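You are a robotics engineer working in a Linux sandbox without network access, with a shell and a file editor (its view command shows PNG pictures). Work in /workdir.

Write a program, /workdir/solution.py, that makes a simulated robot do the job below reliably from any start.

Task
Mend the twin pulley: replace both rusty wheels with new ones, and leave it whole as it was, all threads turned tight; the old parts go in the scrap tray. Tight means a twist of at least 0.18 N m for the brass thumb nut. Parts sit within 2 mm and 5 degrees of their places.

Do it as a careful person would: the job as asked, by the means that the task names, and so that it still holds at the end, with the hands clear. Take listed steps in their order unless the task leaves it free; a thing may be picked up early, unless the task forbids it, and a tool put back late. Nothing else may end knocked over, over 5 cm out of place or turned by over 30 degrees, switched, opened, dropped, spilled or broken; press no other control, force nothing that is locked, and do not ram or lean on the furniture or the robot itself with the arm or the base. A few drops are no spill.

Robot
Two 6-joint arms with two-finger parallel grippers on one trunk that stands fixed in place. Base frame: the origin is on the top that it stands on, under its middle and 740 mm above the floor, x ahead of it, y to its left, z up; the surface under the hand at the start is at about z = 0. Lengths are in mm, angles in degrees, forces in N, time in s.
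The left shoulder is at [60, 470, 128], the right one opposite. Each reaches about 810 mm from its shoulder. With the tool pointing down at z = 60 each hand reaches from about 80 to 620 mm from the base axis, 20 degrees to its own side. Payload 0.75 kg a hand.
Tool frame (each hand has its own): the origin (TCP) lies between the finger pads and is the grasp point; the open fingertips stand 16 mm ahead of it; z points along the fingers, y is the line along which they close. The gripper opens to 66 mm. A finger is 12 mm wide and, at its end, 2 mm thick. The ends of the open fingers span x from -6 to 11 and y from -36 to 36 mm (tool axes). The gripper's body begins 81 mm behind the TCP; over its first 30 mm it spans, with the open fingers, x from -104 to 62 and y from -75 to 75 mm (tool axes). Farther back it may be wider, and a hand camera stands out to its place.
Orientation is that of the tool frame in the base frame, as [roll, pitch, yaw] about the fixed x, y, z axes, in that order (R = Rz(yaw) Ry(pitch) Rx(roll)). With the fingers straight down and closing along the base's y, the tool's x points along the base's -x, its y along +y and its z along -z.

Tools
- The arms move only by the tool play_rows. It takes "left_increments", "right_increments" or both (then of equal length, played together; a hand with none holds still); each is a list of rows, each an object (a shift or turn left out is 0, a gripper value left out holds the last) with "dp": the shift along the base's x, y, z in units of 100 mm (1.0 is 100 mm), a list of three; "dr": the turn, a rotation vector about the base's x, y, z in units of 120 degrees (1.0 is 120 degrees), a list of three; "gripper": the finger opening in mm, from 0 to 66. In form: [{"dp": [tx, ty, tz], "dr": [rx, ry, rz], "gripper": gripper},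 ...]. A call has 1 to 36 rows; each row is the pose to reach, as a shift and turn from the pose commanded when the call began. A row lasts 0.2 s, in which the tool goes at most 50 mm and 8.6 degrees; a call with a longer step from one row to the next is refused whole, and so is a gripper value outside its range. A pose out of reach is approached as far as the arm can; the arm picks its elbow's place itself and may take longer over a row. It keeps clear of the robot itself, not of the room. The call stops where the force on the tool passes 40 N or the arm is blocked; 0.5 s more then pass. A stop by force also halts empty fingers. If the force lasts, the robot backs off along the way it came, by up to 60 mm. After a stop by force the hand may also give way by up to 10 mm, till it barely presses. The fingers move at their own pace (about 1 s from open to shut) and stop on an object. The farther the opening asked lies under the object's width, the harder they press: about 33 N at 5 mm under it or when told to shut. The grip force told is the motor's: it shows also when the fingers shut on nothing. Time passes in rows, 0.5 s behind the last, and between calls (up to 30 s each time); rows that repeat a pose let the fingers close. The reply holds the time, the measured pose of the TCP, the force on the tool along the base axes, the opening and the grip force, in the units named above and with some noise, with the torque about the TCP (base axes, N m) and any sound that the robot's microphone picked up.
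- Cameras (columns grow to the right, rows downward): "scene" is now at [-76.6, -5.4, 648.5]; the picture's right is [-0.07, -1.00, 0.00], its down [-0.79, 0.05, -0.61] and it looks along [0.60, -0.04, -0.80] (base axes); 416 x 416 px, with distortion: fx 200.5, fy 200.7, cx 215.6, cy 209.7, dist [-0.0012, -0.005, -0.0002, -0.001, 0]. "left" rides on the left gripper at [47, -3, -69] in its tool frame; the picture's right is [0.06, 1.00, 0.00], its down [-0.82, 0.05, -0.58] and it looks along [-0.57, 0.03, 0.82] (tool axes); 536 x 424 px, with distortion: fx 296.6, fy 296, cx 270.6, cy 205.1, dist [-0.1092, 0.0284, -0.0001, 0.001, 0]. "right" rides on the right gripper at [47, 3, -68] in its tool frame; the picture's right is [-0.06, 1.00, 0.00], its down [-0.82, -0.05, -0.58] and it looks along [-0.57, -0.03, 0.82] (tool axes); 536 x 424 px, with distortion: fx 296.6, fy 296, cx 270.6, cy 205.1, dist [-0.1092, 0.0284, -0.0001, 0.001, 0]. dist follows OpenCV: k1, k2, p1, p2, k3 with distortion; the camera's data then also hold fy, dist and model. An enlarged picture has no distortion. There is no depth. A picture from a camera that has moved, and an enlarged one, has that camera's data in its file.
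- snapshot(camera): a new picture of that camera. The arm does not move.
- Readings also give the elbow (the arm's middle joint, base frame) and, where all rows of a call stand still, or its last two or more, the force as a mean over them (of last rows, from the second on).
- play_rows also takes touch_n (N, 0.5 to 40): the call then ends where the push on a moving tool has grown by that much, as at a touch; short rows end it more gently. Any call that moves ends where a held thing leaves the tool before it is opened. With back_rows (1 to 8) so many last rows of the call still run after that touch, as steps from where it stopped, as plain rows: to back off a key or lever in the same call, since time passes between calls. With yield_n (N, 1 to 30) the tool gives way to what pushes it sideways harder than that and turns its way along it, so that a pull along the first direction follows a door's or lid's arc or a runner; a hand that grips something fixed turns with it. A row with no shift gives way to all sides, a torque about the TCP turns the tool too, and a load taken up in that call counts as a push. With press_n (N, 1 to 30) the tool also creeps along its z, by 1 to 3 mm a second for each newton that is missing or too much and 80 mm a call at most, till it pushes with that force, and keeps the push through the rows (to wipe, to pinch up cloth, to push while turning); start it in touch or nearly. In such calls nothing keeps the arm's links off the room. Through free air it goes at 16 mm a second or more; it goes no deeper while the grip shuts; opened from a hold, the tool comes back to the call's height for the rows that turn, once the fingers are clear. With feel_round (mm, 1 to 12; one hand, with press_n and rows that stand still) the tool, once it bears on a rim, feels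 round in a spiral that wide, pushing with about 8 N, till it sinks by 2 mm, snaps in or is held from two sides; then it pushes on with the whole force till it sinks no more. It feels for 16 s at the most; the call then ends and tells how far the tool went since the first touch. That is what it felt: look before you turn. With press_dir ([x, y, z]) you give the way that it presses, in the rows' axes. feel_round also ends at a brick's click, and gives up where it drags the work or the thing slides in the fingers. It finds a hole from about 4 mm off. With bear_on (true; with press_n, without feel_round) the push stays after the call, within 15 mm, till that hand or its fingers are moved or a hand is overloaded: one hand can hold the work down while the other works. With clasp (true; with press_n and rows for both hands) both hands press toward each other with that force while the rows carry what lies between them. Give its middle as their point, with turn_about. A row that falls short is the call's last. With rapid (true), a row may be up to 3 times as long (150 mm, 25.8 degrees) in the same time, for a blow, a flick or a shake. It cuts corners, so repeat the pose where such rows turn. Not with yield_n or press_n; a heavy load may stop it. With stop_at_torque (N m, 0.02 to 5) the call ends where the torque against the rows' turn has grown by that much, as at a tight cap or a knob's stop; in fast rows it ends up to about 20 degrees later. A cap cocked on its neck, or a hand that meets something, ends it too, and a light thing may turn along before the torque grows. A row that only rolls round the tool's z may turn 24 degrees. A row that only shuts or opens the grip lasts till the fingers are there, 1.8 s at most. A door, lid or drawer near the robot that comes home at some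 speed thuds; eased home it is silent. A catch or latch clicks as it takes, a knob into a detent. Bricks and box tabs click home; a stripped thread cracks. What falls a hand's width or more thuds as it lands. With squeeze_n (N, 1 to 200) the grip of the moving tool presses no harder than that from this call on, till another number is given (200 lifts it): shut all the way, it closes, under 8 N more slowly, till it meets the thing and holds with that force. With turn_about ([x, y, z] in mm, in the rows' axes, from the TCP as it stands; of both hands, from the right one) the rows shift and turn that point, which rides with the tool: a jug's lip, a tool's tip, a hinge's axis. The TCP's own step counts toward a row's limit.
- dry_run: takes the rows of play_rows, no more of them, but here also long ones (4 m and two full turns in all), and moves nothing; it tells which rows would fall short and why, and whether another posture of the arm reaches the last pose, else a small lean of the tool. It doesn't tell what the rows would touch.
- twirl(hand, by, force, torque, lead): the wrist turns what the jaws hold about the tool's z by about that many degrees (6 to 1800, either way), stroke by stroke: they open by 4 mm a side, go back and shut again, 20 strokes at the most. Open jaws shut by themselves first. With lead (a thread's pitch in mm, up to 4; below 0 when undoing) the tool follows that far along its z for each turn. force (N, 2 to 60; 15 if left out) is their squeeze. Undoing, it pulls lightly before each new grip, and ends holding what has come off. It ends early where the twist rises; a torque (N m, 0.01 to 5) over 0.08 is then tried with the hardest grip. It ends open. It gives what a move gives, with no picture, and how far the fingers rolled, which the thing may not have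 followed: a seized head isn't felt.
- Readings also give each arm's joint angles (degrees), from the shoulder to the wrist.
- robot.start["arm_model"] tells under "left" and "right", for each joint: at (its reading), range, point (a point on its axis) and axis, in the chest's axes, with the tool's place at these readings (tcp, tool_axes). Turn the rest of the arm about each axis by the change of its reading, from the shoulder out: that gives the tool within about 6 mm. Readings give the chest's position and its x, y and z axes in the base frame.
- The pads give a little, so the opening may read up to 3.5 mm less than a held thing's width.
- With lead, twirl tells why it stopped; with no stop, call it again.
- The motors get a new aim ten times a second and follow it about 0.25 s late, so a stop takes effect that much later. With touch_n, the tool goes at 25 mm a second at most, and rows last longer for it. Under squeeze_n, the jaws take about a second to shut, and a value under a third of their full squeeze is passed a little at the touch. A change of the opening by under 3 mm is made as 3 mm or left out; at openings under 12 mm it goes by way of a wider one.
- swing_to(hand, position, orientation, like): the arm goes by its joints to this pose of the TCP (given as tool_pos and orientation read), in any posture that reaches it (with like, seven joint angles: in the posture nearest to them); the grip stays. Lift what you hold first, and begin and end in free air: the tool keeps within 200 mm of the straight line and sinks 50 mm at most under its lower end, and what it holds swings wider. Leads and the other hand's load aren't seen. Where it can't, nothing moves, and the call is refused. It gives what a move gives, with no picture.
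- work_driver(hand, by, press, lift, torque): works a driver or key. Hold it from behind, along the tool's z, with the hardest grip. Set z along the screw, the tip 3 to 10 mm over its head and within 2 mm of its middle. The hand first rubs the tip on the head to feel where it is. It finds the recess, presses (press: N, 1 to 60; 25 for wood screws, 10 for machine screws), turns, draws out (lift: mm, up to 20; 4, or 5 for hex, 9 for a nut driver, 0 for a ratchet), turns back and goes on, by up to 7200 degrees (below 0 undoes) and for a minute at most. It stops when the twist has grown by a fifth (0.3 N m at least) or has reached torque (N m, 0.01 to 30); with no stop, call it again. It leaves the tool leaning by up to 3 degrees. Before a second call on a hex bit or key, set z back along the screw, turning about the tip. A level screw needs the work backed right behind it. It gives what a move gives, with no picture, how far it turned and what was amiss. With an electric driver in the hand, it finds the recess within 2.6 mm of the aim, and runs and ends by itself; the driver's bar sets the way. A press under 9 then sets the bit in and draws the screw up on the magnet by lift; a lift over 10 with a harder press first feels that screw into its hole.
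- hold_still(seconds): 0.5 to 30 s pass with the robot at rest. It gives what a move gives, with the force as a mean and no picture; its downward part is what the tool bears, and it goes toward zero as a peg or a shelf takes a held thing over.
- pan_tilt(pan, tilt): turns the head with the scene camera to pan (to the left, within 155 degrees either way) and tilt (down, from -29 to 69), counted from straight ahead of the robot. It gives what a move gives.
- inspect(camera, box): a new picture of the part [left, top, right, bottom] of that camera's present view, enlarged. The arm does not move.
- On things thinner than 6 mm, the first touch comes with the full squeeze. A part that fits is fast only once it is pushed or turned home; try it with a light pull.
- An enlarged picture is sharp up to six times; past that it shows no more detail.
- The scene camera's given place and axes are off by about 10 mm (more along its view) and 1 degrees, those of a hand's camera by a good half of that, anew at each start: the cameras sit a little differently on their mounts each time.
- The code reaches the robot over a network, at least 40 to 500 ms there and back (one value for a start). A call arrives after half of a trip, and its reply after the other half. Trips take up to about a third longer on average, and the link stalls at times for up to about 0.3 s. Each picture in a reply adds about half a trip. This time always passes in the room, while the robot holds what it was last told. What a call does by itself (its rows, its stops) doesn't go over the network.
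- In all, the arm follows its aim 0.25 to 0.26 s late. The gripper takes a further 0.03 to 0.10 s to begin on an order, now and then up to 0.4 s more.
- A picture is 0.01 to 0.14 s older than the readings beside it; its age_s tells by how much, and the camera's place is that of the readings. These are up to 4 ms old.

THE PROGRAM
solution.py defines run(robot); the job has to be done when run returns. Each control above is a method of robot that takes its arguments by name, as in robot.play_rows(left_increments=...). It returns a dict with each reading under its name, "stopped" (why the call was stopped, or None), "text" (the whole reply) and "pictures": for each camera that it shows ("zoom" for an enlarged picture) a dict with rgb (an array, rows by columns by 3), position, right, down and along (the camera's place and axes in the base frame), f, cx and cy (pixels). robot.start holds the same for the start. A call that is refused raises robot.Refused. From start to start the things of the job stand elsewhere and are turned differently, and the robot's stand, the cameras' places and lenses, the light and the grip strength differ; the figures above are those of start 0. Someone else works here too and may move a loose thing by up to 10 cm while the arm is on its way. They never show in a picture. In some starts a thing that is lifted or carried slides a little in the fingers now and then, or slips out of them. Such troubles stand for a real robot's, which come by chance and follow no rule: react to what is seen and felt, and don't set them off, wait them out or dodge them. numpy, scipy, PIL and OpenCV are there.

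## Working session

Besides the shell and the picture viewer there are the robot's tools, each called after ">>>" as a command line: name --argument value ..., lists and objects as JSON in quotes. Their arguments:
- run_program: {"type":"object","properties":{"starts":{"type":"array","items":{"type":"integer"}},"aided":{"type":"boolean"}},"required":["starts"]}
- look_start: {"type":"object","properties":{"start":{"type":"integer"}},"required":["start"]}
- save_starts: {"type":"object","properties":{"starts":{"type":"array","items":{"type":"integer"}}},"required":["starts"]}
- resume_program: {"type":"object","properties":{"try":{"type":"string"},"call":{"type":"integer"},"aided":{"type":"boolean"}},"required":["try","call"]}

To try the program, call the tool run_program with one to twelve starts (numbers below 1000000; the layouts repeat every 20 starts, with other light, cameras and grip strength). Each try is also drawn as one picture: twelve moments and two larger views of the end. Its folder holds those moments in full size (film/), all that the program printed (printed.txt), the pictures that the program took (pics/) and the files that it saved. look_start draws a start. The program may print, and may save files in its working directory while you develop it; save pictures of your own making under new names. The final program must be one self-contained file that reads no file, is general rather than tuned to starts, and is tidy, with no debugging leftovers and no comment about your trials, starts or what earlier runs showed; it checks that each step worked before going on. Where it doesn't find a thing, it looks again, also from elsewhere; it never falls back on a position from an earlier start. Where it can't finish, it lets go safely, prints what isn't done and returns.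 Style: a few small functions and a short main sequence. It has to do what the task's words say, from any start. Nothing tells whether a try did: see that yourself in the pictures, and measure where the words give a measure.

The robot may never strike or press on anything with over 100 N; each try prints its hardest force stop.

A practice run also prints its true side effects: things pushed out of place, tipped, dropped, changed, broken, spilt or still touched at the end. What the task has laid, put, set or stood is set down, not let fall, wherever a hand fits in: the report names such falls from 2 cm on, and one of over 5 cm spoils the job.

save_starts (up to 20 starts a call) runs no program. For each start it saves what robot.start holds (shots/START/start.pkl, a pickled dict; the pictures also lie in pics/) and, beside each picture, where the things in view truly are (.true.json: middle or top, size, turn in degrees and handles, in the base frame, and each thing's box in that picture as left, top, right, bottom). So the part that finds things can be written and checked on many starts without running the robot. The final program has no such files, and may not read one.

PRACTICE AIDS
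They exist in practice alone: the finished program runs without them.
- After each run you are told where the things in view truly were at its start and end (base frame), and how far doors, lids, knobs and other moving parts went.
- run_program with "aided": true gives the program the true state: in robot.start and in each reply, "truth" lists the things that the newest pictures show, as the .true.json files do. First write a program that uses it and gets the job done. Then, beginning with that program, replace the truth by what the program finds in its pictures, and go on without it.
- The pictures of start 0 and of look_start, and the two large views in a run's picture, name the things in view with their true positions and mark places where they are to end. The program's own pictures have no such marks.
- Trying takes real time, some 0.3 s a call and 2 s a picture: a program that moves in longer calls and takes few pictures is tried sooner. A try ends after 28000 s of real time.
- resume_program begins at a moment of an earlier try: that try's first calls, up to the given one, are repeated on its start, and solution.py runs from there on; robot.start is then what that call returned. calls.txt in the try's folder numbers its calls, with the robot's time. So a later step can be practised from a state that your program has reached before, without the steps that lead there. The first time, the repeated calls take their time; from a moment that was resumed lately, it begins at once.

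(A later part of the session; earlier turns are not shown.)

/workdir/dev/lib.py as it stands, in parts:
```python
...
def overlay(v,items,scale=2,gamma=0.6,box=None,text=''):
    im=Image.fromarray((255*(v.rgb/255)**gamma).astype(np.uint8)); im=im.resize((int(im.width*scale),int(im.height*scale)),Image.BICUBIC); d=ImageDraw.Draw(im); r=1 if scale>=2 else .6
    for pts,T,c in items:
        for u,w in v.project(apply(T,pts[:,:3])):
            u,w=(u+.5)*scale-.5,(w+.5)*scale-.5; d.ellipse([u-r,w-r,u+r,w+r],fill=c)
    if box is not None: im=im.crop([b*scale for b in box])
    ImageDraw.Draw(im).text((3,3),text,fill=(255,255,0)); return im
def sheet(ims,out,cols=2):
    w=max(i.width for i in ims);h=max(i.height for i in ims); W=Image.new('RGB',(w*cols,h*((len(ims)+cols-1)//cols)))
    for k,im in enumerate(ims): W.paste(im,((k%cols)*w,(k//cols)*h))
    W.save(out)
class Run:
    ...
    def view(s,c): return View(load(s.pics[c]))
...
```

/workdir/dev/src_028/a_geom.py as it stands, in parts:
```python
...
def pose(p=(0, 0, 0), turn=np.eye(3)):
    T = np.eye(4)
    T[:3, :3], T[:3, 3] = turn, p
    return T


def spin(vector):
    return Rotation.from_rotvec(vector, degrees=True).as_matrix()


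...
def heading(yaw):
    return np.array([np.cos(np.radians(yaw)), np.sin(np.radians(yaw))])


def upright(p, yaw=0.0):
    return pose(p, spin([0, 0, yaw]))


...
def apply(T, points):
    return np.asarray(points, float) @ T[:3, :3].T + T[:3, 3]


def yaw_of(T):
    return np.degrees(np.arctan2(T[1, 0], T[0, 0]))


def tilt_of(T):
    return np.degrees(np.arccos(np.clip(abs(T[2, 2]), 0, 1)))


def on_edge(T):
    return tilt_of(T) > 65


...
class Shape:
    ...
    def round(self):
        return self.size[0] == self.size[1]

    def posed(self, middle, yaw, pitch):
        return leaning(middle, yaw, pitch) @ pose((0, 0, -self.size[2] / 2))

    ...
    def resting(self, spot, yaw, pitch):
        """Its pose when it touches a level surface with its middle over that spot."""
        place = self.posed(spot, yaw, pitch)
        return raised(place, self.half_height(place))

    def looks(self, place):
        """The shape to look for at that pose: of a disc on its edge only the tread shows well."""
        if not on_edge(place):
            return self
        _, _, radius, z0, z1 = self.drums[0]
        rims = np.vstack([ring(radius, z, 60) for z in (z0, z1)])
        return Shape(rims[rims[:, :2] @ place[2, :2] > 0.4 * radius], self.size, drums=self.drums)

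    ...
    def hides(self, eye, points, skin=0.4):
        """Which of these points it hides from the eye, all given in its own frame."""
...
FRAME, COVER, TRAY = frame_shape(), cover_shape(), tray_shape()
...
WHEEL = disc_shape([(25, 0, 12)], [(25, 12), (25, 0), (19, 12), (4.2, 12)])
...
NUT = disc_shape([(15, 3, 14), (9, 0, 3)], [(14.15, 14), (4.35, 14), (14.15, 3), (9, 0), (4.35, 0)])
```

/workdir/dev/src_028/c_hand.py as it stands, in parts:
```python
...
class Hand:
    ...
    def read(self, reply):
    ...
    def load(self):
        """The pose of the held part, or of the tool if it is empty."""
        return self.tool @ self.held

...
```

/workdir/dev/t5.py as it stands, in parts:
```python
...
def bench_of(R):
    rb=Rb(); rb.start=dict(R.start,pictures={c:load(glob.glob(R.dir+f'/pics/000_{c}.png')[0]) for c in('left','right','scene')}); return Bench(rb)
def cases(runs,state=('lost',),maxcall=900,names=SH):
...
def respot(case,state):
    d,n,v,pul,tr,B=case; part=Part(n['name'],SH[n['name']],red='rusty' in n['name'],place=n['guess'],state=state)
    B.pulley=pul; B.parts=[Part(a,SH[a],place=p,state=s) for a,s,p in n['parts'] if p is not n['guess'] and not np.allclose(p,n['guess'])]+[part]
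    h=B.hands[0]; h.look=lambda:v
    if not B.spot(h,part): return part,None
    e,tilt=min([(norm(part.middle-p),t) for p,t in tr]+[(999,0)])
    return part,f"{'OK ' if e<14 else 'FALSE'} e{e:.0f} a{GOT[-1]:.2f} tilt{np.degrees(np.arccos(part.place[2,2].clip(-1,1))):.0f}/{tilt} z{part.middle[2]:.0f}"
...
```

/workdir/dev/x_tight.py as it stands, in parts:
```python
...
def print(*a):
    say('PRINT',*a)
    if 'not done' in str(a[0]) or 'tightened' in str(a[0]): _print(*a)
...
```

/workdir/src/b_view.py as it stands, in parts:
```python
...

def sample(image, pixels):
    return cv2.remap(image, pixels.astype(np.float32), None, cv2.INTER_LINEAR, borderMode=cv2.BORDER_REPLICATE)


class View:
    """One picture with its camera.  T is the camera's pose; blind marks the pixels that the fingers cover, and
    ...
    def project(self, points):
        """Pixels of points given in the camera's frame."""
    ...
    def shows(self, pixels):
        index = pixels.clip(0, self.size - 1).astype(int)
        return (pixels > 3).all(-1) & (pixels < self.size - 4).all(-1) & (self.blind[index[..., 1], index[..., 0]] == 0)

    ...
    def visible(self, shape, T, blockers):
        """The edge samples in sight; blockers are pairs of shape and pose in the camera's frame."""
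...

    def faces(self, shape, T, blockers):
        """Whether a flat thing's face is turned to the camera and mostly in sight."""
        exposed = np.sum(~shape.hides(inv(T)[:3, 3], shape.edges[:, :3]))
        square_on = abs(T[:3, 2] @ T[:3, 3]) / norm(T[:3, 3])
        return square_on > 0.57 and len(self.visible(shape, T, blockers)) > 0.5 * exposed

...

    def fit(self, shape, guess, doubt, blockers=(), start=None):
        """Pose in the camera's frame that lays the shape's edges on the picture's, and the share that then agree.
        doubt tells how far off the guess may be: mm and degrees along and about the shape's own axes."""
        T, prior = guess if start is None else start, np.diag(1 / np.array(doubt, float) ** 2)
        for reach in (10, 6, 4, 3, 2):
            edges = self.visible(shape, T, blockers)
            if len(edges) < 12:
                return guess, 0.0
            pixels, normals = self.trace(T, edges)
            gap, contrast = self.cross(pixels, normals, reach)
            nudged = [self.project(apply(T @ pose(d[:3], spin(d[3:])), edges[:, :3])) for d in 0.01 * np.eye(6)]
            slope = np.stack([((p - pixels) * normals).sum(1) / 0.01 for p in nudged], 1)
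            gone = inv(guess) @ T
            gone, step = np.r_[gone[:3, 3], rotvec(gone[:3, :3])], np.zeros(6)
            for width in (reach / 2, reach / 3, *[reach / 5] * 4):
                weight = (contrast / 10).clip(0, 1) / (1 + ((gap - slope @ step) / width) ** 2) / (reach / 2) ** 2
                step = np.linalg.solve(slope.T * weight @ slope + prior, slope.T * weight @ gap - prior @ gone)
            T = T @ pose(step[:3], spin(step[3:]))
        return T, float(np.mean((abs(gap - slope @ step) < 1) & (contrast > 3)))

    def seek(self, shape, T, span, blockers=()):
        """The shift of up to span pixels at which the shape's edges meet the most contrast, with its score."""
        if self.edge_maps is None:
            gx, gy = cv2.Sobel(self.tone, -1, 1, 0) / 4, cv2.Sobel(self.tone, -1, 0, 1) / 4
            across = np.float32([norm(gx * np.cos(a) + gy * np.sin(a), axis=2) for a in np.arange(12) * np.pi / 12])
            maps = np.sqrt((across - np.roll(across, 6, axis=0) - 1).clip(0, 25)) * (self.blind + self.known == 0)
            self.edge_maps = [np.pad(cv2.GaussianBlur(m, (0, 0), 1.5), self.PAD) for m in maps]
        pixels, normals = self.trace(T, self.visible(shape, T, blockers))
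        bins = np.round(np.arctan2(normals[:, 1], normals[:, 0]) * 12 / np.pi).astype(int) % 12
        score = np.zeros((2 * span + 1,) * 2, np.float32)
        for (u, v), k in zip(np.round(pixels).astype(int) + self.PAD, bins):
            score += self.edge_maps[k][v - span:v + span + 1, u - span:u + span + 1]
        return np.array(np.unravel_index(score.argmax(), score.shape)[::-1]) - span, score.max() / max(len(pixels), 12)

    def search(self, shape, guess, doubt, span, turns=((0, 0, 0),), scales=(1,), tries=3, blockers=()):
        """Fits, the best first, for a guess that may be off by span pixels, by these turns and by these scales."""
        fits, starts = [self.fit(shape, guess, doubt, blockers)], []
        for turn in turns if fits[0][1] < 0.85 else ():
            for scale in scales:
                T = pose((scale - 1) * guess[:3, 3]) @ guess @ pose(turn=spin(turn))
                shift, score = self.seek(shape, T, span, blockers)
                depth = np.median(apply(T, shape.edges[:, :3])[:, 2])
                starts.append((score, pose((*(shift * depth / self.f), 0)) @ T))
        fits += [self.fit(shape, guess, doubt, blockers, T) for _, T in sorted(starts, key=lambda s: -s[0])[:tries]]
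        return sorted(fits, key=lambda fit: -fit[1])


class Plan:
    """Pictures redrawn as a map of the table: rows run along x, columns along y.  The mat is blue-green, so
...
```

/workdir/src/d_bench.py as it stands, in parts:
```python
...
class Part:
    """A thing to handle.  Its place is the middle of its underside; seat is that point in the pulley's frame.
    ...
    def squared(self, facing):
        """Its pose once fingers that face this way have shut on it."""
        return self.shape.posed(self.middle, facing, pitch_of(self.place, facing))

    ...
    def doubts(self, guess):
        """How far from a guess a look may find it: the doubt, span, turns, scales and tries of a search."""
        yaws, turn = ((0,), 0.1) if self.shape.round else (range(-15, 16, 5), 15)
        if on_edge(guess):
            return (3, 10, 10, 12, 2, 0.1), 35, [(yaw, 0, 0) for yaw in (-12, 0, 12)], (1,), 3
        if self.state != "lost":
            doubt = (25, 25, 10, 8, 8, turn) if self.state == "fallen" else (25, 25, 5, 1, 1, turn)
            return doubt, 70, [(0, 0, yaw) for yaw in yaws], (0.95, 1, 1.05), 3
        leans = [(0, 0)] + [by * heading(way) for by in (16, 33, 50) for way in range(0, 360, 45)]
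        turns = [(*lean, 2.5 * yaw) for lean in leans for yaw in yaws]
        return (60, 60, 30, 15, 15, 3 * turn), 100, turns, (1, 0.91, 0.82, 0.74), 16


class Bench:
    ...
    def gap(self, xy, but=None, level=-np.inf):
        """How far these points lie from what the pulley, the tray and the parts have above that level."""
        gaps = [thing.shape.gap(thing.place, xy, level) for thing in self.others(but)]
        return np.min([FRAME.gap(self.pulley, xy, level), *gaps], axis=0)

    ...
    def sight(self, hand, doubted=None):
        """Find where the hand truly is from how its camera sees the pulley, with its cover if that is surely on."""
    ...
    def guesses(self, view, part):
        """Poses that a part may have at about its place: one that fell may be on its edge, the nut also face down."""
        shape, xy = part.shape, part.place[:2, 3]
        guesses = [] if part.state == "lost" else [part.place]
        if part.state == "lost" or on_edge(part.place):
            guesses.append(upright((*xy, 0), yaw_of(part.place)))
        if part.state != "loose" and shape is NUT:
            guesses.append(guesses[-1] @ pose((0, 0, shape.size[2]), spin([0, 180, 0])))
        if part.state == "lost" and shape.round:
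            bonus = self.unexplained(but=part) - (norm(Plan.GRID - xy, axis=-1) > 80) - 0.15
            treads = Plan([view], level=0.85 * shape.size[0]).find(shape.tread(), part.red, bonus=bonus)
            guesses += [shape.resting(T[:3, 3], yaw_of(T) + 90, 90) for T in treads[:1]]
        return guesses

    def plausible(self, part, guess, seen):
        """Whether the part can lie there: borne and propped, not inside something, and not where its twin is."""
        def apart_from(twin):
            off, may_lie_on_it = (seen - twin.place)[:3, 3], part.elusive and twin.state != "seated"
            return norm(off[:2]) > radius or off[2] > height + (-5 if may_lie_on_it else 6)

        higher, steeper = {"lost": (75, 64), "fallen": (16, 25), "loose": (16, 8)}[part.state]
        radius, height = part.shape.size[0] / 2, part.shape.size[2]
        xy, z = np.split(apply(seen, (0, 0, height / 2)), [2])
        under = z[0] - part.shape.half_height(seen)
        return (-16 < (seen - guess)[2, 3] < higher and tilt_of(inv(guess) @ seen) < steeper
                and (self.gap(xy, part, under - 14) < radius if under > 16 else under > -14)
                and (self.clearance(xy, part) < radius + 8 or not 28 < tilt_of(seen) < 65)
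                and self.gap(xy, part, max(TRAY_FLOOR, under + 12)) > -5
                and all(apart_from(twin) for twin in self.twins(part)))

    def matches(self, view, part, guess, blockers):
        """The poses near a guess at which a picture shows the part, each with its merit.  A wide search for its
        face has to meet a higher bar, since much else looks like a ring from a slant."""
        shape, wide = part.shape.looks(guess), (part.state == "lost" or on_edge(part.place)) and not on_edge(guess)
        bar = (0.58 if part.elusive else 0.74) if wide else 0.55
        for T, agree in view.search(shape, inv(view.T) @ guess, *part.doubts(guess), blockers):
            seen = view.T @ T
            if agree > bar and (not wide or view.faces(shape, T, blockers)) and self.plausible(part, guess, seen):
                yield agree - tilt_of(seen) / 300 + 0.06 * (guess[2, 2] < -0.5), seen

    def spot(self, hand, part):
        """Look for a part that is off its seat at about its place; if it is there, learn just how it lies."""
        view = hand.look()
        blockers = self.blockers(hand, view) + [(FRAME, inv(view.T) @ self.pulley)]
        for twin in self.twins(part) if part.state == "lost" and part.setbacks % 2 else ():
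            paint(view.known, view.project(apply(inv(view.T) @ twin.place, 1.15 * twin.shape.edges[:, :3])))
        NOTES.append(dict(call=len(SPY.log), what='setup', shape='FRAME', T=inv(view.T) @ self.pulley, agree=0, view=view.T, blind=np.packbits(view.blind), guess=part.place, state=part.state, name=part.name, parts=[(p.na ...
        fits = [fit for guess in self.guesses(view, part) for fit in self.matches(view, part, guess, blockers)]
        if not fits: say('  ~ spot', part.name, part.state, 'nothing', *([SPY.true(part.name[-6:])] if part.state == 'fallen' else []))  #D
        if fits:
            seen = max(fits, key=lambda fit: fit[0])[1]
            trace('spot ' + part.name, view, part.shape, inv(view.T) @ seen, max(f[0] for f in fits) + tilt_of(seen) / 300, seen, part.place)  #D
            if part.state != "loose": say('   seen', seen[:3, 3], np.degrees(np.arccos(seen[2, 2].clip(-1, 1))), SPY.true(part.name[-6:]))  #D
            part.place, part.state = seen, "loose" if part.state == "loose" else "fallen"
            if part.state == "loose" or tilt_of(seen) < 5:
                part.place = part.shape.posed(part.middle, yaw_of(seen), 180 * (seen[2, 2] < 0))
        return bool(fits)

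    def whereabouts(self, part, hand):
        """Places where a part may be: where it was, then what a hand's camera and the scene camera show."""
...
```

View /workdir/dev/m.png

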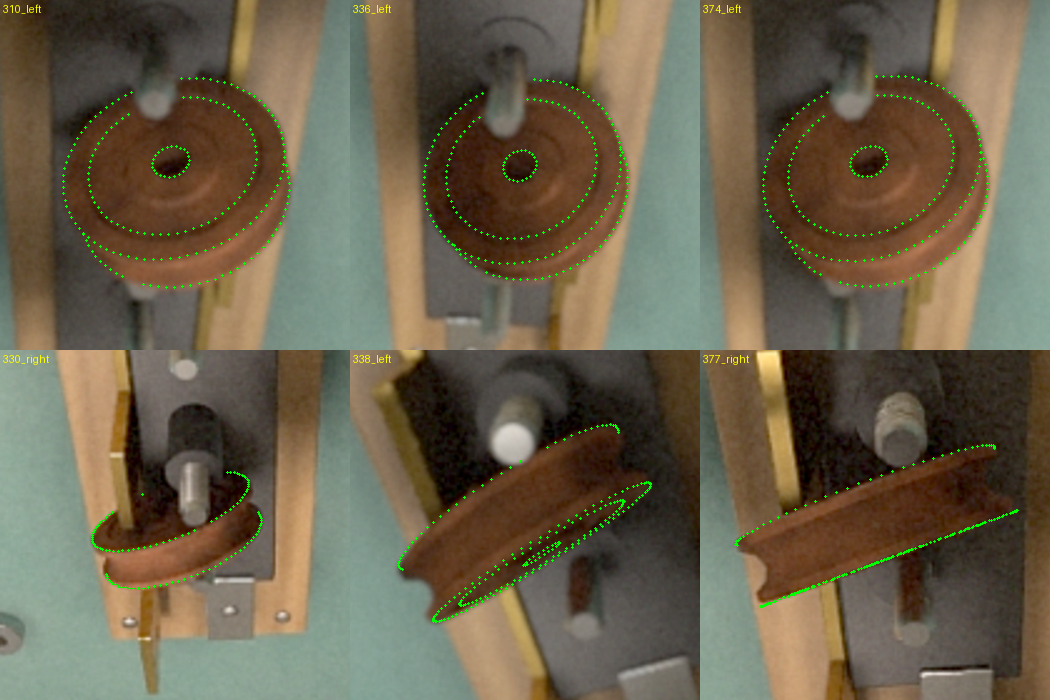

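```bash
cd /workdir && cat dev/x_tight.py; echo ------; cat dev/t12.py; python3 - <<'EOF'
import pickle
L=pickle.load(open('/workdir/runs/028_start207/log.pkl','rb'))['log']
print([r['truth'] for n,k,r in L if r.get('truth')][60][0])
EOF
```

```text
# artificial drops onto the pulley and into the tray, to practise the recovery
def print(*a):
    say('PRINT',*a)
    if 'not done' in str(a[0]) or 'tightened' in str(a[0]): _print(*a)
def toss(bench,part,xy,rng):
    hand=pick(bench,part,xy)
    bench.travel(hand,pointing_down((*xy,HOVER),hand.bearing(xy)))
    hand.release(); hand.play([np.zeros(6)]*3)
    part.state,part.place='lost',upright((*hand.load[:2,3],0),yaw_of(hand.load))
_job=_run
def _run(robot):
    rng=np.random.default_rng(int(abs(robot.start['pictures']['scene']['position'][0])*1000))
    bench = Bench(robot)
    nut, cover = Part("brass thumb nut", NUT, (0, 0, 57)), Part("cover plate", COVER, (0, 0, 49))
    collars = [Part("steel collar", COLLAR, (0, y, 40)) for y in (-PIN_Y, PIN_Y)]
    old = [Part("rusty wheel", WHEEL, (0, y, 28), red=True) for y in (-PIN_Y, PIN_Y)]
    new = [Part("new wheel", WHEEL, (0, y, 28)) for y in (-PIN_Y, PIN_Y)]
    for s in [(check_cameras,), (find_pulley, nut, cover, *collars, *old), (find_tray_and_spares, *new),(unscrew,nut),(set_aside,cover)]:
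        if not persist(bench,*s): return _print('FAIL early',s[0].__name__)
    P=np.array([t['centre'] for t in robot.start['truth'] if 'nut' in t['name']][0]); P[2]=0
    def trial(part,xy,step):
        if not persist(bench,lambda b,p:toss(b,p,xy,rng),part): return False
        n=len(SPY.log); part.setbacks=1; bench.hands[0].robot.snapshot(camera='scene')
        where=[(list(map(int,(np.array(c)-P)@bench.pulley[:3,:3])),t) for c,t in SPY.true(part.name[-9:])]
        ok=persist(bench,step,part)
        gleans=sum(' glean ' in l and int(l[1:l.index(']')])>n for l in LINES)
        msgs=[l.split('PRINT the ')[-1][:42] for l in LINES if 'PRINT' in l and int(l[1:l.index(']')])>n]
        draws=sum(' draw ' in l and int(l[1:l.index(']')])>n for l in LINES)
        _print(n,len(SPY.log),part.name[-6:],'OK' if ok else 'FAIL',where,'d',draws,'g',gleans,'l',sum(' LEAN ' in l and int(l[1:l.index(']')])>n for l in LINES),'t',len(msgs),[m[-14:] for m in msgs][:2])
        if not ok: bench.parts.remove(part)
        return ok
    for part in collars+[nut]:
        for k in range(2 if part is not nut else 3):
            if not trial(part,apply(bench.pulley,(rng.choice([-42,42,42])+rng.uniform(-4,4),rng.uniform(-100,100),0))[:2],set_aside): break
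    for part in old:
        trial(part,apply(bench.tray.place,(rng.uniform(-62,62),rng.uniform(-37,37),0))[:2],scrap)
    withdraw(bench)
------
exec(open('/workdir/dev/t5.py').read().split("if __name__")[0])
from collections import Counter
def work2(case):
    d,n,v,pul,tr,B=case
    pix=lambda p:v.project(apply(inv(v.T),p))
    twins=[q for a,s,q in n['parts'] if a==n['name'] and not np.allclose(q,n['guess'])]
    tr=[(p,t) for p,t in tr if not any(norm(q[:2,3]-p[:2])<19 and abs(q[2,3]+5-p[2])<9 for q in twins)]
    inview=[(p,t) for p,t in tr if v.shows(pix(p)) and norm(pix(p)-pix(n['guess'][:3,3]))<110]
    part,r=respot((d,n,v,pul,tr,B),'lost')
    if not r: return d,n['call'],n['name'][-6:],'MISS' if inview else 'none',[t for p,t in inview]
    e,t=min([(norm(part.middle[:2]-p[:2]),t) for p,t in tr]+[(999,0)]); got=np.degrees(np.arccos(part.place[2,2].clip(-1,1)))
    dt=abs(got-t) if part.shape is NUT and not 70<t<110 else abs(min(got,180-got)-min(t,180-t))
    return d,n['call'],n['name'][-6:],'FALSE' if e>24 else 'OK' if dt<22 else 'TILT',(int(e),int(got),t,round(GOT[-1],2))
runs=sorted(d for d in os.listdir('/workdir/runs') if '021'<=d[:3]<='026')
def whole(run): return [work2(c) for c in cases([run],maxcall=700) if c[1]['view'][2,3]>175 and c[4]]
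with Pool(2,maxtasksperchild=4) as p: res=sum(p.map(whole,runs,chunksize=1),[])
pickle.dump(res,open('/workdir/dev/'+sys.argv[1]+'.pkl','wb'))
print(len(res),Counter(r[3] for r in res))
if len(sys.argv)>2:
    old=pickle.load(open('/workdir/dev/'+sys.argv[2]+'.pkl','rb'))
    for a,b in zip(old,res):
        if a[3]!=b[3]: print(*a,'->',*b[3:])
{'name': 'new wheel', 'centre': [260.0, -345.0, 6.0], 'size': [50.0, 50.0, 12.0], 'yaw': 161.0, 'tilt': 0, 'foot_top_z': [0.0, 12.0]}
```

```bash
cd /workdir && cat > dev/t22.py <<'EOF'
exec(open('/workdir/dev/lib.py').read())
import time
d='/workdir/runs/029_start1053/pics/'
pulley=upright((240,-30,0),0)
fs=[f for f in sorted(glob.glob(d+'*.png')) if 'zoom' not in f and int(os.path.basename(f)[:3])>=310][:22]
for f in fs:
    v=View(load(f))
    if v.T[2,3]>260: continue
    T,a=v.search(FRAME,inv(v.T)@pulley,(8,8,8,2.5,2.5,2.5),80,[(0,0,y) for y in (-4,0,4)],(0.94,1,1.06))[0]
    if a<0.5: continue
    v.T=pulley@inv(T); bl=[(FRAME,T)]; guess=upright((240,0,0),0); out=[]
    if not v.shows(v.project(apply(inv(v.T),(246,-11,51)))): continue
    for bys,dd,sc in (((16,33,50,68),15,(1,.91,.82,.74)),((16,33,50,68),35,(1,.91,.82,.74)),((16,33,50,66,82),35,(1,.91,.82,.74))):
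        turns=[(0,0,0)]+[(*(by*heading(w)),0) for by in bys for w in range(0,360,45)]
        fits=v.search(WHEEL,inv(v.T)@guess,(60,60,30,dd,dd,.3),100,turns,sc,16,bl)
        fits=[(Tf,a) for Tf,a in fits if v.faces(WHEEL,Tf,bl)][:1]
        for Tf,a in fits:
            s=v.T@Tf; out.append(f'{a:.2f} e{norm(apply(s,(0,0,6))-(246,-11,51)):3.0f} t{tilt_of(s):3.0f}')
    print(os.path.basename(f),round(yaw_of(v.T)+90),' | '.join(out))
EOF
timeout 550 python3 dev/t22.py
```

```text
310_left.png 94 0.66 e  2 t 60 | 0.81 e  2 t 69 | 0.60 e 23 t 64
330_right.png 267 0.56 e  9 t 37 | 0.61 e 19 t 57
332_right.png 267 0.33 e 24 t 37
336_left.png 95 0.57 e  3 t 21 | 0.59 e  4 t 49 | 0.59 e  4 t 49
338_left.png 254 0.39 e 26 t 12 | 0.34 e 30 t 54 | 0.34 e 30 t 54
358_right.png 266 0.47 e 22 t  6
360_right.png 266 0.37 e 30 t 10 | 0.32 e 45 t 26 | 0.31 e 41 t 64
363_left.png 254 0.34 e 48 t 23 | 0.33 e 37 t 70 | 0.34 e 37 t 70
374_left.png 94 0.70 e  1 t 60 | 0.63 e  1 t 64 | 0.58 e  3 t 25
377_right.png 266 0.44 e 42 t 14 | 0.45 e 45 t 63 | 0.44 e 44 t 46
400_right.png 106 0.57 e 12 t 66 | 0.60 e 10 t 67 | 0.72 e  2 t 68
403_left.png 94 0.61 e 12 t 23 | 0.64 e  3 t 65 | 0.59 e  2 t 27
414_left.png -15 
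436_right.png -84 0.56 e 22 t  9 | 0.55 e 31 t 19 | 0.54 e 29 t 27
438_right.png -83 0.48 e 43 t 41 | 0.43 e 26 t 22
441_left.png -5 0.32 e 26 t 14 | 0.36 e 36 t 34 | 0.03 e 67 t 52
```

```bash
cd /workdir && cat > dev/t22.py <<'EOF'
exec(open('/workdir/dev/lib.py').read())
import time
d='/workdir/runs/029_start1053/pics/'
pulley=upright((240,-30,0),0)
fs=[f for f in sorted(glob.glob(d+'*.png')) if 'zoom' not in f and int(os.path.basename(f)[:3])>=310]
for f in fs:
    v=View(load(f))
    if v.T[2,3]>260 or not 20<(yaw_of(v.T)+90)%360<160: continue
    T,a=v.search(FRAME,inv(v.T)@pulley,(8,8,8,2.5,2.5,2.5),80,[(0,0,y) for y in (-4,0,4)],(0.94,1,1.06))[0]
    if a<0.5: continue
    v.T=pulley@inv(T); bl=[(FRAME,T)]; guess=upright((240,0,0),0); out=[]
    if not v.shows(v.project(apply(inv(v.T),(246,-11,51)))): continue
    ray=v.T[:3,3]-guess[:3,3]; ray/=norm(ray)
    for dd,n in ((15,16),(35,16),(35,32)):
        t0=time.time()
        turns=[(0,0,0)]+[(*(by*heading(w)),0) for by,k in ((16,8),(32,10),(48,14),(64,18),(78,18)) for w in np.arange(k)*360/k]
        turns=[t for t in turns if spin(t)[:,2]@ray>0.5]
        fits=v.search(WHEEL,inv(v.T)@guess,(60,60,30,dd,dd,.3),100,turns,(1,.91,.82,.74),n,bl)
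        fits=[(Tf,a) for Tf,a in fits if v.faces(WHEEL,Tf,bl)][:1]
        for Tf,a in fits:
            s=v.T@Tf; out.append(f'{a:.2f} e{norm(apply(s,(0,0,6))-(246,-11,51)):3.0f} t{tilt_of(s):3.0f}')
    print(os.path.basename(f),round(yaw_of(v.T)+90),' | '.join(out),len(turns),round(time.time()-t0,1))
EOF
timeout 550 python3 dev/t22.py
```

```text
310_left.png 94 0.58 e 24 t 27 | 0.67 e  1 t 61 | 0.80 e  2 t 69 38 0.6
336_left.png 95 0.54 e  5 t 33 | 0.59 e  3 t 58 | 0.59 e  3 t 58 37 0.6
374_left.png 94 0.71 e  1 t 59 | 0.70 e  1 t 60 | 0.70 e  1 t 60 39 0.6
400_right.png 106 0.75 e  2 t 68 | 0.76 e  2 t 68 | 0.76 e  2 t 68 39 0.6
403_left.png 94 0.64 e  2 t 57 | 0.77 e  2 t 69 | 0.77 e  2 t 69 38 0.6
487_left.png 94 0.69 e  2 t 61 | 0.69 e  2 t 61 | 0.79 e  2 t 68 39 0.7
513_right.png 96 0.65 e  2 t 62 | 0.64 e  2 t 63 | 0.64 e  2 t 63 39 0.7
516_left.png 95 0.61 e  1 t 26 | 0.63 e  3 t 47 | 0.78 e  2 t 68 37 0.6
562_left.png 104 0.68 e  2 t 58 | 0.66 e  2 t 59 | 0.68 e  2 t 59 39 0.6
587_right.png 106 0.76 e  2 t 68 | 0.76 e  2 t 68 | 0.76 e  2 t 68 40 0.6
591_left.png 104 0.66 e  2 t 37 | 0.69 e  2 t 41 | 0.69 e  2 t 41 38 0.6
```

```bash
cd /workdir && cat > dev/t23.py <<'EOF'
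exec(open('/workdir/dev/lib.py').read())
import time,inspect,textwrap
src=open('/workdir/src/b_view.py').read()
fit=textwrap.dedent(src[src.index('    def fit('):src.index('    def seek(')]).replace('(10, 6, 4, 3, 2)','REACHES')
exec(fit); View.fit=fit
d='/workdir/runs/029_start1053/pics/'
pulley=upright((240,-30,0),0)
fs=[f for f in sorted(glob.glob(d+'*.png')) if 'zoom' not in f and int(os.path.basename(f)[:3])>=310]
for f in fs:
    v=View(load(f)); REACHES=(10,6,4,3,2)
    if v.T[2,3]>260 or not 20<(yaw_of(v.T)+90)%360<160: continue
    T,a=v.search(FRAME,inv(v.T)@pulley,(8,8,8,2.5,2.5,2.5),80,[(0,0,y) for y in (-4,0,4)],(0.94,1,1.06))[0]
    if a<0.5: continue
    v.T=pulley@inv(T); bl=[(FRAME,T)]; guess=upright((240,0,0),0); out=[]
    if not v.shows(v.project(apply(inv(v.T),(246,-11,51)))): continue
    ray=v.T[:3,3]-guess[:3,3]; ray/=norm(ray)
    for dd,n,REACHES in ((35,16,(5,4,3,3,2)),(35,16,(4,3,3,3,2,2)),(35,24,(6,4,4,3,3,3,2,2)),(35,16,(10,6,6,4,4,3,3,2,2))):
        t0=time.time()
        turns=[(0,0,0)]+[(*(by*heading(w)),0) for by,k in ((16,8),(32,10),(48,14),(64,18),(78,18)) for w in np.arange(k)*360/k]
        turns=[t for t in turns if spin(t)[:,2]@ray>0.5]
        fits=v.search(WHEEL,inv(v.T)@guess,(60,60,30,dd,dd,.3),100,turns,(1,.91,.82,.74),n,bl)
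        fits=[(Tf,a) for Tf,a in fits if v.faces(WHEEL,Tf,bl)][:1]
        for Tf,a in fits:
            s=v.T@Tf; out.append(f'{a:.2f} e{norm(apply(s,(0,0,6))-(246,-11,51)):3.0f} t{tilt_of(s):3.0f}')
    print(os.path.basename(f),round(yaw_of(v.T)+90),' | '.join(out),len(turns),round(time.time()-t0,1))
EOF
timeout 550 python3 dev/t23.py
```

```text
310_left.png 94 0.70 e  2 t 65 | 0.71 e  2 t 65 | 0.81 e  2 t 69 | 0.82 e  2 t 69 38 0.5
336_left.png 95 0.60 e  3 t 59 | 0.64 e  4 t 59 | 0.62 e  4 t 39 | 0.67 e  2 t 60 37 0.5
374_left.png 94 0.68 e  3 t 59 | 0.68 e  1 t 60 | 0.82 e  2 t 68 | 0.82 e  2 t 68 39 0.5
400_right.png 106 0.70 e  1 t 66 | 0.67 e  1 t 65 | 0.75 e  2 t 68 | 0.75 e  2 t 68 39 0.6
403_left.png 94 0.66 e  3 t 59 | 0.65 e  3 t 59 | 0.66 e  3 t 59 | 0.77 e  2 t 69 38 0.5
487_left.png 94 0.69 e  2 t 61 | 0.70 e  2 t 60 | 0.69 e  2 t 60 | 0.69 e  2 t 60 39 0.5
513_right.png 96 0.64 e  2 t 62 | 0.65 e  2 t 62 | 0.65 e  2 t 62 | 0.67 e  2 t 65 39 0.5
516_left.png 95 0.77 e  2 t 68 | 0.77 e  2 t 68 | 0.77 e  2 t 68 | 0.65 e  1 t 29 37 0.5
562_left.png 104 0.66 e  1 t 57 | 0.68 e  2 t 59 | 0.69 e  2 t 59 | 0.69 e  2 t 59 39 0.6
587_right.png 106 0.76 e  2 t 68 | 0.75 e  2 t 69 | 0.77 e  2 t 69 | 0.78 e  2 t 69 40 0.6
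591_left.png 104 0.71 e  3 t 59 | 0.71 e  3 t 59 | 0.71 e  3 t 59 | 0.70 e  2 t 47 38 0.5
```

```bash
cd /workdir && cat dev/t5.py | head -60; ls dev/*.pkl; du -sh runs; df -h /workdir | tail -1
```

```text
exec(open('/workdir/dev/lib.py').read())
from multiprocessing import Pool
np.set_printoptions(precision=0)
SH={'brass thumb nut':NUT,'cover plate':COVER,'steel collar':COLLAR,'rusty wheel':WHEEL,'new wheel':WHEEL}
class SPY: log=[]; true=staticmethod(lambda n:None)
NOTES=[]; GOT=[]
def trace(what,view,shape,T,agree,new,old): GOT.append(agree)
class Rb: pass
def bench_of(R):
    rb=Rb(); rb.start=dict(R.start,pictures={c:load(glob.glob(R.dir+f'/pics/000_{c}.png')[0]) for c in('left','right','scene')}); return Bench(rb)
def cases(runs,state=('lost',),maxcall=900,names=SH):
    for d in runs:
        R=Run(d); P=np.array([t['centre'] for t in R.start['truth'] if 'nut' in t['name']][0]); P[2]=0; last=[]; B=bench_of(R)
        for n in R.notes:
            if n['what']=='setup' and n['state'] in state and n['call']<maxcall and n['name'] in names:
                key=(n['name'],*np.round(n['guess'][:2,3]/15),round(n['view'][2,3]/15))
                if key in last: continue
                last.append(key)
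                v=R.view(n['call']); v.T=n['view']; v.blind=np.unpackbits(n['blind']).reshape(v.blind.shape); pul=v.T@n['T']
                tr=[(apply(pul,np.array(t['centre'])-P),t['tilt']) for t in R.log[n['call']-1][2]['truth'] if n['name'][-9:] in t['name'] and 'centre' in t]
                B.room_low=np.full(Plan.GRID.shape[:2],100.); lf=[t for t in R.start['truth'] if 'leaflet' in t['name']]
                ty=[x['new'] for x in R.notes if x['what']=='spot scrap tray' and x['call']<=n['call']]
                B.tray=Part('tray',TRAY,place=upright((*ty[-1][:2,3],0),yaw_of(ty[-1])) if ty else upright(apply(pul,(-10,310,0)),90))
                yield d[:3]+d[-3:],n,v,pul,tr,B
def respot(case,state):
    d,n,v,pul,tr,B=case; part=Part(n['name'],SH[n['name']],red='rusty' in n['name'],place=n['guess'],state=state)
    B.pulley=pul; B.parts=[Part(a,SH[a],place=p,state=s) for a,s,p in n['parts'] if p is not n['guess'] and not np.allclose(p,n['guess'])]+[part]
    h=B.hands[0]; h.look=lambda:v
    if not B.spot(h,part): return part,None
    e,tilt=min([(norm(part.middle-p),t) for p,t in tr]+[(999,0)])
    return part,f"{'OK ' if e<14 else 'FALSE'} e{e:.0f} a{GOT[-1]:.2f} tilt{np.degrees(np.arccos(part.place[2,2].clip(-1,1))):.0f}/{tilt} z{part.middle[2]:.0f}"
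def work(case):
    d,n,v,pul,tr,B=case
    if n['view'][2,3]<175: return
    inview=[(int(norm(v.project(apply(inv(v.T),p))-v.project(apply(inv(v.T),n['guess'][:3,3])))),t) for p,t in tr if v.shows(v.project(apply(inv(v.T),p))) and not any(s=='seated' and norm(q[:3,3]-p)<9 and a==n['name'] for a,s,q in n['parts'])]
    part,r=respot(case,'lost')
    if r or any(i<100 for i,_ in inview): return f"{d} {n['call']} {n['name'][-6:]} {inview} {r}"
if __name__=='__main__':
    C=list(cases(sys.argv[1:])); print(len(C))
    with Pool(2) as p:
        for l in p.map(work,C):
            if l: print(l)
dev/base.pkl
dev/handeye.pkl
dev/v1.pkl
7.4G	runs
/dev/vda        252G  8.9G   73G  11% /
```

```bash
cd /workdir && (timeout 570 python3 dev/t12.py v2 2>&1 | tail -3)
```

```text
371 Counter({'OK': 173, 'none': 137, 'MISS': 36, 'FALSE': 17, 'TILT': 8})
```

```bash
cd /workdir && python3 - <<'EOF'
def edit(p,*pairs):
    s=open(p).read()
    for a,b in pairs:
        assert s.count(a)==1,a
        s=s.replace(a,b)
    open(p,'w').write(s)
edit('src/b_view.py',
('''    def faces(self, shape, T, blockers):
        """Whether a flat thing's face is turned to the camera and mostly in sight."""
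        exposed = np.sum(~shape.hides(inv(T)[:3, 3], shape.edges[:, :3]))
        square_on = abs(T[:3, 2] @ T[:3, 3]) / norm(T[:3, 3])
        return square_on > 0.57 and len''','''    def faces(self, shape, T, blockers):
        """Whether a flat thing's face is turned to the camera and mostly in sight."""
        exposed = np.sum(~shape.hides(inv(T)[:3, 3], shape.edges[:, :3]))
        return slant_of(T) < 55 and len'''),
('''def sample(image''','''def slant_of(T):
    """The angle between the z axis of a pose in a camera's frame and the line of sight to it."""
    return np.degrees(np.arccos(min(1, abs(T[:3, 2] @ T[:3, 3]) / norm(T[:3, 3]))))


def sample(image'''),
('''        return sorted(fits, key=lambda fit: -fit[1])
''','''        fits += [self.fit(shape, guess, doubt, blockers, max(fits, key=lambda fit: fit[1])[0])] if starts else []
        return sorted(fits, key=lambda fit: -fit[1])
'''))
edit('src/d_bench.py',
('''        leans = [(0, 0)] + [by * heading(way) for by in (16, 33, 50) for way in range(0, 360, 45)]
        turns = [(*lean, 2.5 * yaw) for lean in leans for yaw in yaws]
        return (60, 60, 30, 15, 15, 3 * turn), 100, turns, (1, 0.91, 0.82, 0.74), 16
''','''        steps = {0: 360, 16: 45, 32: 36, 48: 24, 64: 20, 78: 20} if self.shape.round else {0: 360, 16: 45, 33: 45}
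        leans = [by * heading(way) for by, step in steps.items() for way in range(0, 360, step)]
        turns = [(*lean, 2.5 * yaw) for lean in leans for yaw in yaws]
        return (60, 60, 30, 30, 30, 3 * turn), 100, turns, (1, 0.91, 0.82, 0.74), 24
'''),
('''        for T, agree in view.search(shape, inv(view.T) @ guess, *part.doubts(guess), blockers):
''','''        start, (doubt, span, turns, scales, tries) = inv(view.T) @ guess, part.doubts(guess)
        turns = [turn for turn in turns if not wide or slant_of(start @ pose(turn=spin(turn))) < 60]
        for T, agree in view.search(shape, start, doubt, span, turns, scales, tries, blockers):
'''),
('''        higher, steeper = {"lost": (75, 64), "fallen": (16, 25), "loose": (16, 8)}[part.state]
        radius, height = part.shape.size[0] / 2, part.shape.size[2]
        xy, z = np.split(apply(seen, (0, 0, height / 2)), [2])
''','''        radius, height = part.shape.size[0] / 2, part.shape.size[2]
        xy, z = np.split(apply(seen, (0, 0, height / 2)), [2])
        steepest = 90 if self.gap(xy, part) < 0.6 * radius else 64
        higher, steeper = {"lost": (75, steepest), "fallen": (16, 25), "loose": (16, 8)}[part.state]
'''),
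('''                part.place = part.shape.posed(part.middle, yaw_of(seen), 180 * (seen[2, 2] < 0))
''','''                part.place = part.shape.posed(part.middle, yaw_of(seen), 180 * (seen[2, 2] < 0))
            elif part.shape.round:
                part.place = part.squared(np.degrees(np.arctan2(seen[1, 2], seen[0, 2])))
'''))
EOF
(timeout 580 python3 dev/t12.py v3 v2 2>&1 | tail -50)
```

```text
371 Counter({'OK': 175, 'none': 134, 'MISS': 26, 'FALSE': 21, 'TILT': 15})
021162 397 mb nut none [] -> FALSE (207, 59, 82, np.float64(1.0))
021164 305 collar MISS [90] -> FALSE (87, 10, 90, np.float64(0.77))
021164 477 mb nut FALSE (562, 36, 90, np.float64(0.75)) -> none []
021166 392 mb nut MISS [72] -> FALSE (27, 5, 72, np.float64(0.77))
022169 218 collar MISS [0] -> TILT (4, 90, 0, np.float64(0.59))
022171 187 collar MISS [180] -> TILT (12, 90, 180, np.float64(0.64))
023172 205 collar none [] -> FALSE (999, 35, 0, np.float64(0.93))
023172 209 collar none [] -> FALSE (999, 35, 0, np.float64(1.0))
023172 304 collar none [] -> FALSE (999, 35, 0, np.float64(0.91))
023172 423 collar OK (0, 0, 0, np.float64(0.93)) -> TILT (13, 90, 0, np.float64(0.64))
023174 371 mb nut OK (2, 90, 90, np.float64(0.73)) -> TILT (9, 140, 90, np.float64(0.81))
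024181 313  wheel MISS [51] -> TILT (15, 90, 51, np.float64(0.68))
024182 645  wheel MISS [30] -> OK (1, 28, 30, np.float64(0.74))
026185 240 collar MISS [0] -> OK (2, 6, 0, np.float64(0.9))
026186 619 mb nut MISS [90] -> TILT (9, 17, 90, np.float64(0.76))
026187 160 mb nut MISS [90] -> TILT (4, 20, 90, np.float64(0.75))
026191 176  plate MISS [0] -> OK (1, 0, 0, np.float64(0.85))
026191 665 collar FALSE (74, 89, 43, np.float64(0.61)) -> OK (2, 45, 43, np.float64(0.88))
```

```bash
cd /workdir && cat > dev/t24.py <<'EOF'
exec(open('/workdir/dev/t5.py').read().split("if __name__")[0])
ims=[]
for a in sys.argv[1:]:
    run,c=a.split(':'); d=[x for x in os.listdir('/workdir/runs') if x[:3]==run[:3] and x.endswith('t'+run[3:])]
    for case in cases(d,maxcall=2000):
        if case[1]['call']==int(c):
            part,r=respot(case,'lost'); v=case[2]; T=inv(v.T)@part.place; print(a,r,apply(inv(case[3]),part.middle))
            p=v.project(apply(T,(0,0,4))).astype(int); sh=part.shape.looks(part.place)
            ims.append(overlay(v,[(v.visible(sh,T,[(FRAME,inv(v.T)@case[3])]),T,(255,0,255))],scale=2,text=a,box=(p[0]-75,p[1]-75,p[0]+75,p[1]+75)))
sheet(ims,'/workdir/dev/m.png',4)
EOF
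timeout 500 python3 dev/t24.py 021162:397 021164:305 021166:392 022169:218 023172:205 023172:423 023174:371 026186:619
```

```text
021162:397 FALSE e209 a1.00 tilt59/82 z40 [23. 37. 40.]
021164:305 FALSE e88 a0.77 tilt10/90 z40 [ 8. -8. 40.]
021166:392 FALSE e32 a0.77 tilt6/72 z38 [10.  5. 38.]
022169:218 OK  e8 a0.59 tilt90/0 z11 [-77.  -6.  11.]
023172:205 OK  e6 a0.93 tilt36/145 z44 [-4. 24. 44.]
023172:423 FALSE e15 a0.64 tilt91/0 z10 [92. -4. 10.]
023174:371 FALSE e19 a0.81 tilt140/90 z32 [59. 66. 32.]
026186:619 FALSE e14 a0.76 tilt18/90 z25 [-98.  64.  25.]
```

View /workdir/dev/m.png

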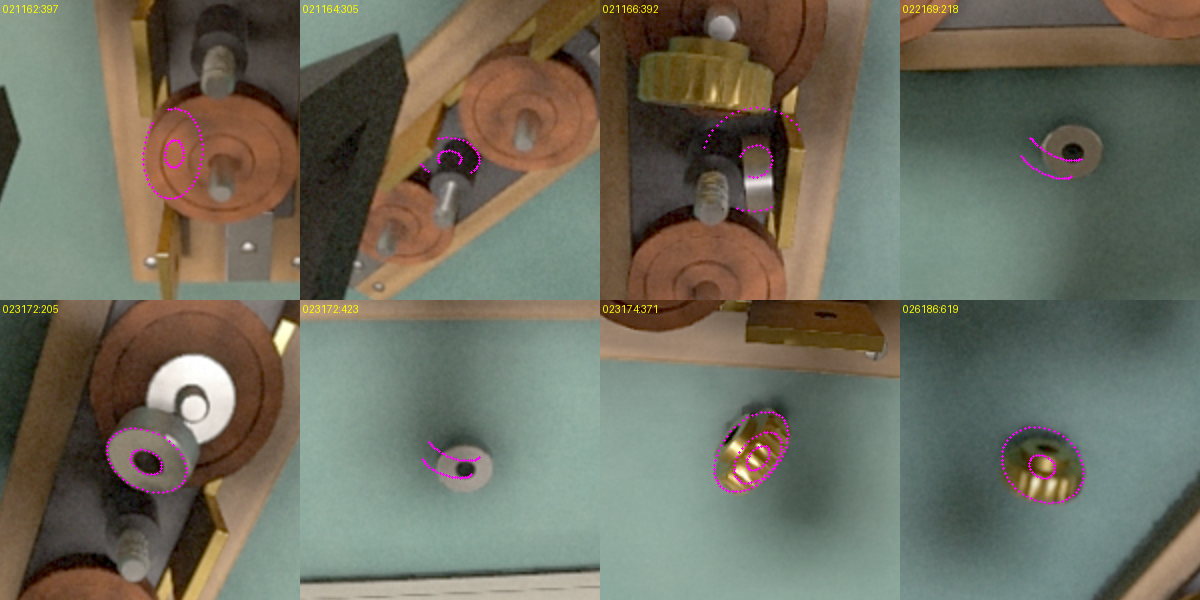

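```bash
cd /workdir && cp dev/src_028/d_bench.py src/d_bench.py && cp dev/src_028/b_view.py src/b_view.py && sed -i '1i\\' src/b_view.py && python3 - <<'EOF'
def edit(p,*pairs):
    s=open(p).read()
    for a,b in pairs:
        assert s.count(a)==1,a
        s=s.replace(a,b)
    open(p,'w').write(s)
edit('src/d_bench.py',
('''        """Poses that a part may have at about its place: one that fell may be on its edge, the nut also face down."""
''','''        """Poses that a part may have at about its place: one that fell may lean steeply on something or stand on
        its edge, and the nut may be face down."""
'''),
('''        if part.state != "loose" and shape is NUT:
            guesses.append(guesses[-1] @ pose((0, 0, shape.size[2]), spin([0, 180, 0])))
''','''        if part.state == "lost" and shape.round and part.elusive:
            guesses.append(shape.resting((*xy, 0), yaw_of(view.T) - 90, 64))
        if part.state != "loose" and shape is NUT:
            guesses += [T @ pose((0, 0, shape.size[2]), spin([0, 180, 0])) for T in guesses if not on_edge(T)]
'''),
('''not 28 < tilt_of(seen) < 65)''','''not 28 < tilt_of(seen) < 80)'''),
('''                yield agree - tilt_of(seen) / 300 + ''','''                yield agree - min(tilt_of(seen), 35 if wide else 90) / 300 + '''),
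('''                part.place = part.shape.posed(part.middle, yaw_of(seen), 180 * (seen[2, 2] < 0))
''','''                part.place = part.shape.posed(part.middle, yaw_of(seen), 180 * (seen[2, 2] < 0))
            elif part.shape.round:
                part.place = part.squared(np.degrees(np.arctan2(seen[1, 2], seen[0, 2])))
'''))
EOF
cat > dev/t25.py <<'EOF'
exec(open('/workdir/dev/t5.py').read().split("if __name__")[0])
d='/workdir/runs/029_start1053/pics/'
pulley=upright((240,-30,0),0)
B=bench_of(Run('028_start202')); B.pulley=pulley; B.room_low=np.full(Plan.GRID.shape[:2],100.)
fs=[f for f in sorted(glob.glob(d+'*.png')) if 'zoom' not in f and int(os.path.basename(f)[:3])>=310]
for f in fs:
    v=View(load(f))
    if v.T[2,3]>260: continue
    T,a=v.search(FRAME,inv(v.T)@pulley,(8,8,8,2.5,2.5,2.5),80,[(0,0,y) for y in (-4,0,4)],(0.94,1,1.06))[0]
    if a<0.5: continue
    v.T=pulley@inv(T)
    if not v.shows(v.project(apply(inv(v.T),(246,-11,51)))): continue
    out=[]
    for state,place in (('lost',upright((240,0,0),0)),('fallen',WHEEL.posed((247,-12,49),104,61)),('fallen',WHEEL.posed((247,-12,49),110,68))):
        part=Part('w',WHEEL,red=True,state=state,place=place,setbacks=2); B.parts=[part]; h=B.hands[0]; h.look=lambda:v
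        out.append(f'{GOT[-1]:.2f} e{norm(part.middle-(246,-11,51)):3.0f} t{tilt_of(part.place):3.0f} y{yaw_of(part.place):4.0f}' if B.spot(h,part) else ' '*21)
    print(os.path.basename(f)[:5],f'{(yaw_of(v.T)+90)%360:4.0f}',' | '.join(out))
EOF
timeout 550 python3 dev/t25.py
```

```text
310_l   94 1.01 e  2 t 69 y 108 | 0.79 e  2 t 69 y 108 | 0.84 e  1 t 68 y 108
330_r  267                       | 0.84 e  5 t 68 y 108 | 0.81 e  2 t 69 y 108
332_r  267                       | 0.79 e 12 t 62 y 108 | 0.95 e  1 t 68 y 108
336_l   95 0.97 e  1 t 69 y 108 | 0.66 e  3 t 60 y 101 | 0.95 e  1 t 68 y 108
338_l  254                       | 0.69 e  2 t 67 y 108 | 0.77 e  1 t 67 y 109
358_r  266                       | 0.83 e  4 t 68 y 108 | 0.79 e  2 t 68 y 108
360_r  266                       | 0.81 e 13 t 61 y 106 | 0.86 e  0 t 69 y 108
363_l  254                       |                       | 0.94 e  1 t 68 y 108
374_l   94 0.97 e  1 t 68 y 109 | 0.79 e  2 t 68 y 108 | 0.86 e  1 t 68 y 109
377_r  266                       | 0.63 e  5 t 63 y 109 | 0.98 e  1 t 68 y 108
400_r  106 0.95 e  1 t 68 y 108 | 0.76 e  2 t 68 y 107 | 0.90 e  2 t 67 y 109
403_l   94 0.97 e  2 t 69 y 108 | 0.66 e  3 t 59 y 104 | 0.98 e  1 t 68 y 108
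414_l  345                       | 0.66 e  3 t 67 y 106 | 0.76 e  2 t 68 y 110
436_r  276                       | 0.87 e  3 t 68 y 108 | 0.83 e  1 t 68 y 108
438_r  277                       | 0.79 e  4 t 61 y 108 | 0.93 e  0 t 69 y 108
441_l  355                       | 0.60 e  3 t 68 y 109 | 0.76 e  6 t 68 y 117
451_l  255                       | 0.58 e  1 t 67 y 107 | 0.81 e  2 t 67 y 109
471_r  256                       | 0.92 e  5 t 68 y 108 | 0.88 e  2 t 69 y 108
473_r  256                       |                       | 0.98 e  1 t 68 y 108
476_l  254                       |                       | 0.93 e  1 t 68 y 108
487_l   94 0.98 e  2 t 68 y 108 | 0.78 e  2 t 68 y 108 | 0.86 e  2 t 68 y 108
490_r  266                       | 0.57 e  6 t 63 y 109 | 0.98 e  1 t 68 y 108
513_r   96 0.84 e  1 t 66 y 108 | 0.63 e  2 t 64 y 109 | 0.80 e  1 t 68 y 107
516_l   95 1.00 e  2 t 69 y 108 | 0.61 e  3 t 49 y  98 | 0.95 e  1 t 68 y 109
526_l  254                       |                       | 0.84 e  1 t 68 y 108
546_r  266                       | 0.88 e  4 t 68 y 109 | 0.86 e  2 t 69 y 108
548_r  266                       | 0.81 e 12 t 62 y 108 | 0.93 e  1 t 68 y 108
551_l  255                       |                       | 0.93 e  1 t 68 y 108
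562_l  104 0.99 e  2 t 69 y 108 | 0.68 e  2 t 59 y 108 | 0.95 e  2 t 68 y 109
565_r  266                       | 0.94 e  1 t 66 y 108 | 0.98 e  1 t 68 y 108
587_r  106 0.98 e  1 t 69 y 107 | 0.74 e  2 t 68 y 108 | 0.88 e  2 t 67 y 109
591_l  104 1.01 e  2 t 69 y 108 | 0.68 e  2 t 49 y 104 | 0.88 e  2 t 68 y 109
```

```bash
cd /workdir && sed -i 's/if part.state == "lost" and shape.round and part.elusive:/if part.state == "lost" and shape.round:/' src/d_bench.py && (timeout 580 python3 dev/t12.py v4 v2 2>&1 | tail -50)
```

```text
371 Counter({'OK': 172, 'none': 135, 'MISS': 35, 'FALSE': 20, 'TILT': 9})
022172 319 collar none [] -> FALSE (364, 24, 180, np.float64(0.93))
023174 327 collar OK (1, 90, 90, np.float64(0.91)) -> FALSE (41, 101, 90, np.float64(1.11))
026184 297 collar none [] -> FALSE (999, 100, 0, np.float64(1.07))
026187 160 mb nut MISS [90] -> TILT (6, 25, 90, np.float64(0.75))
```

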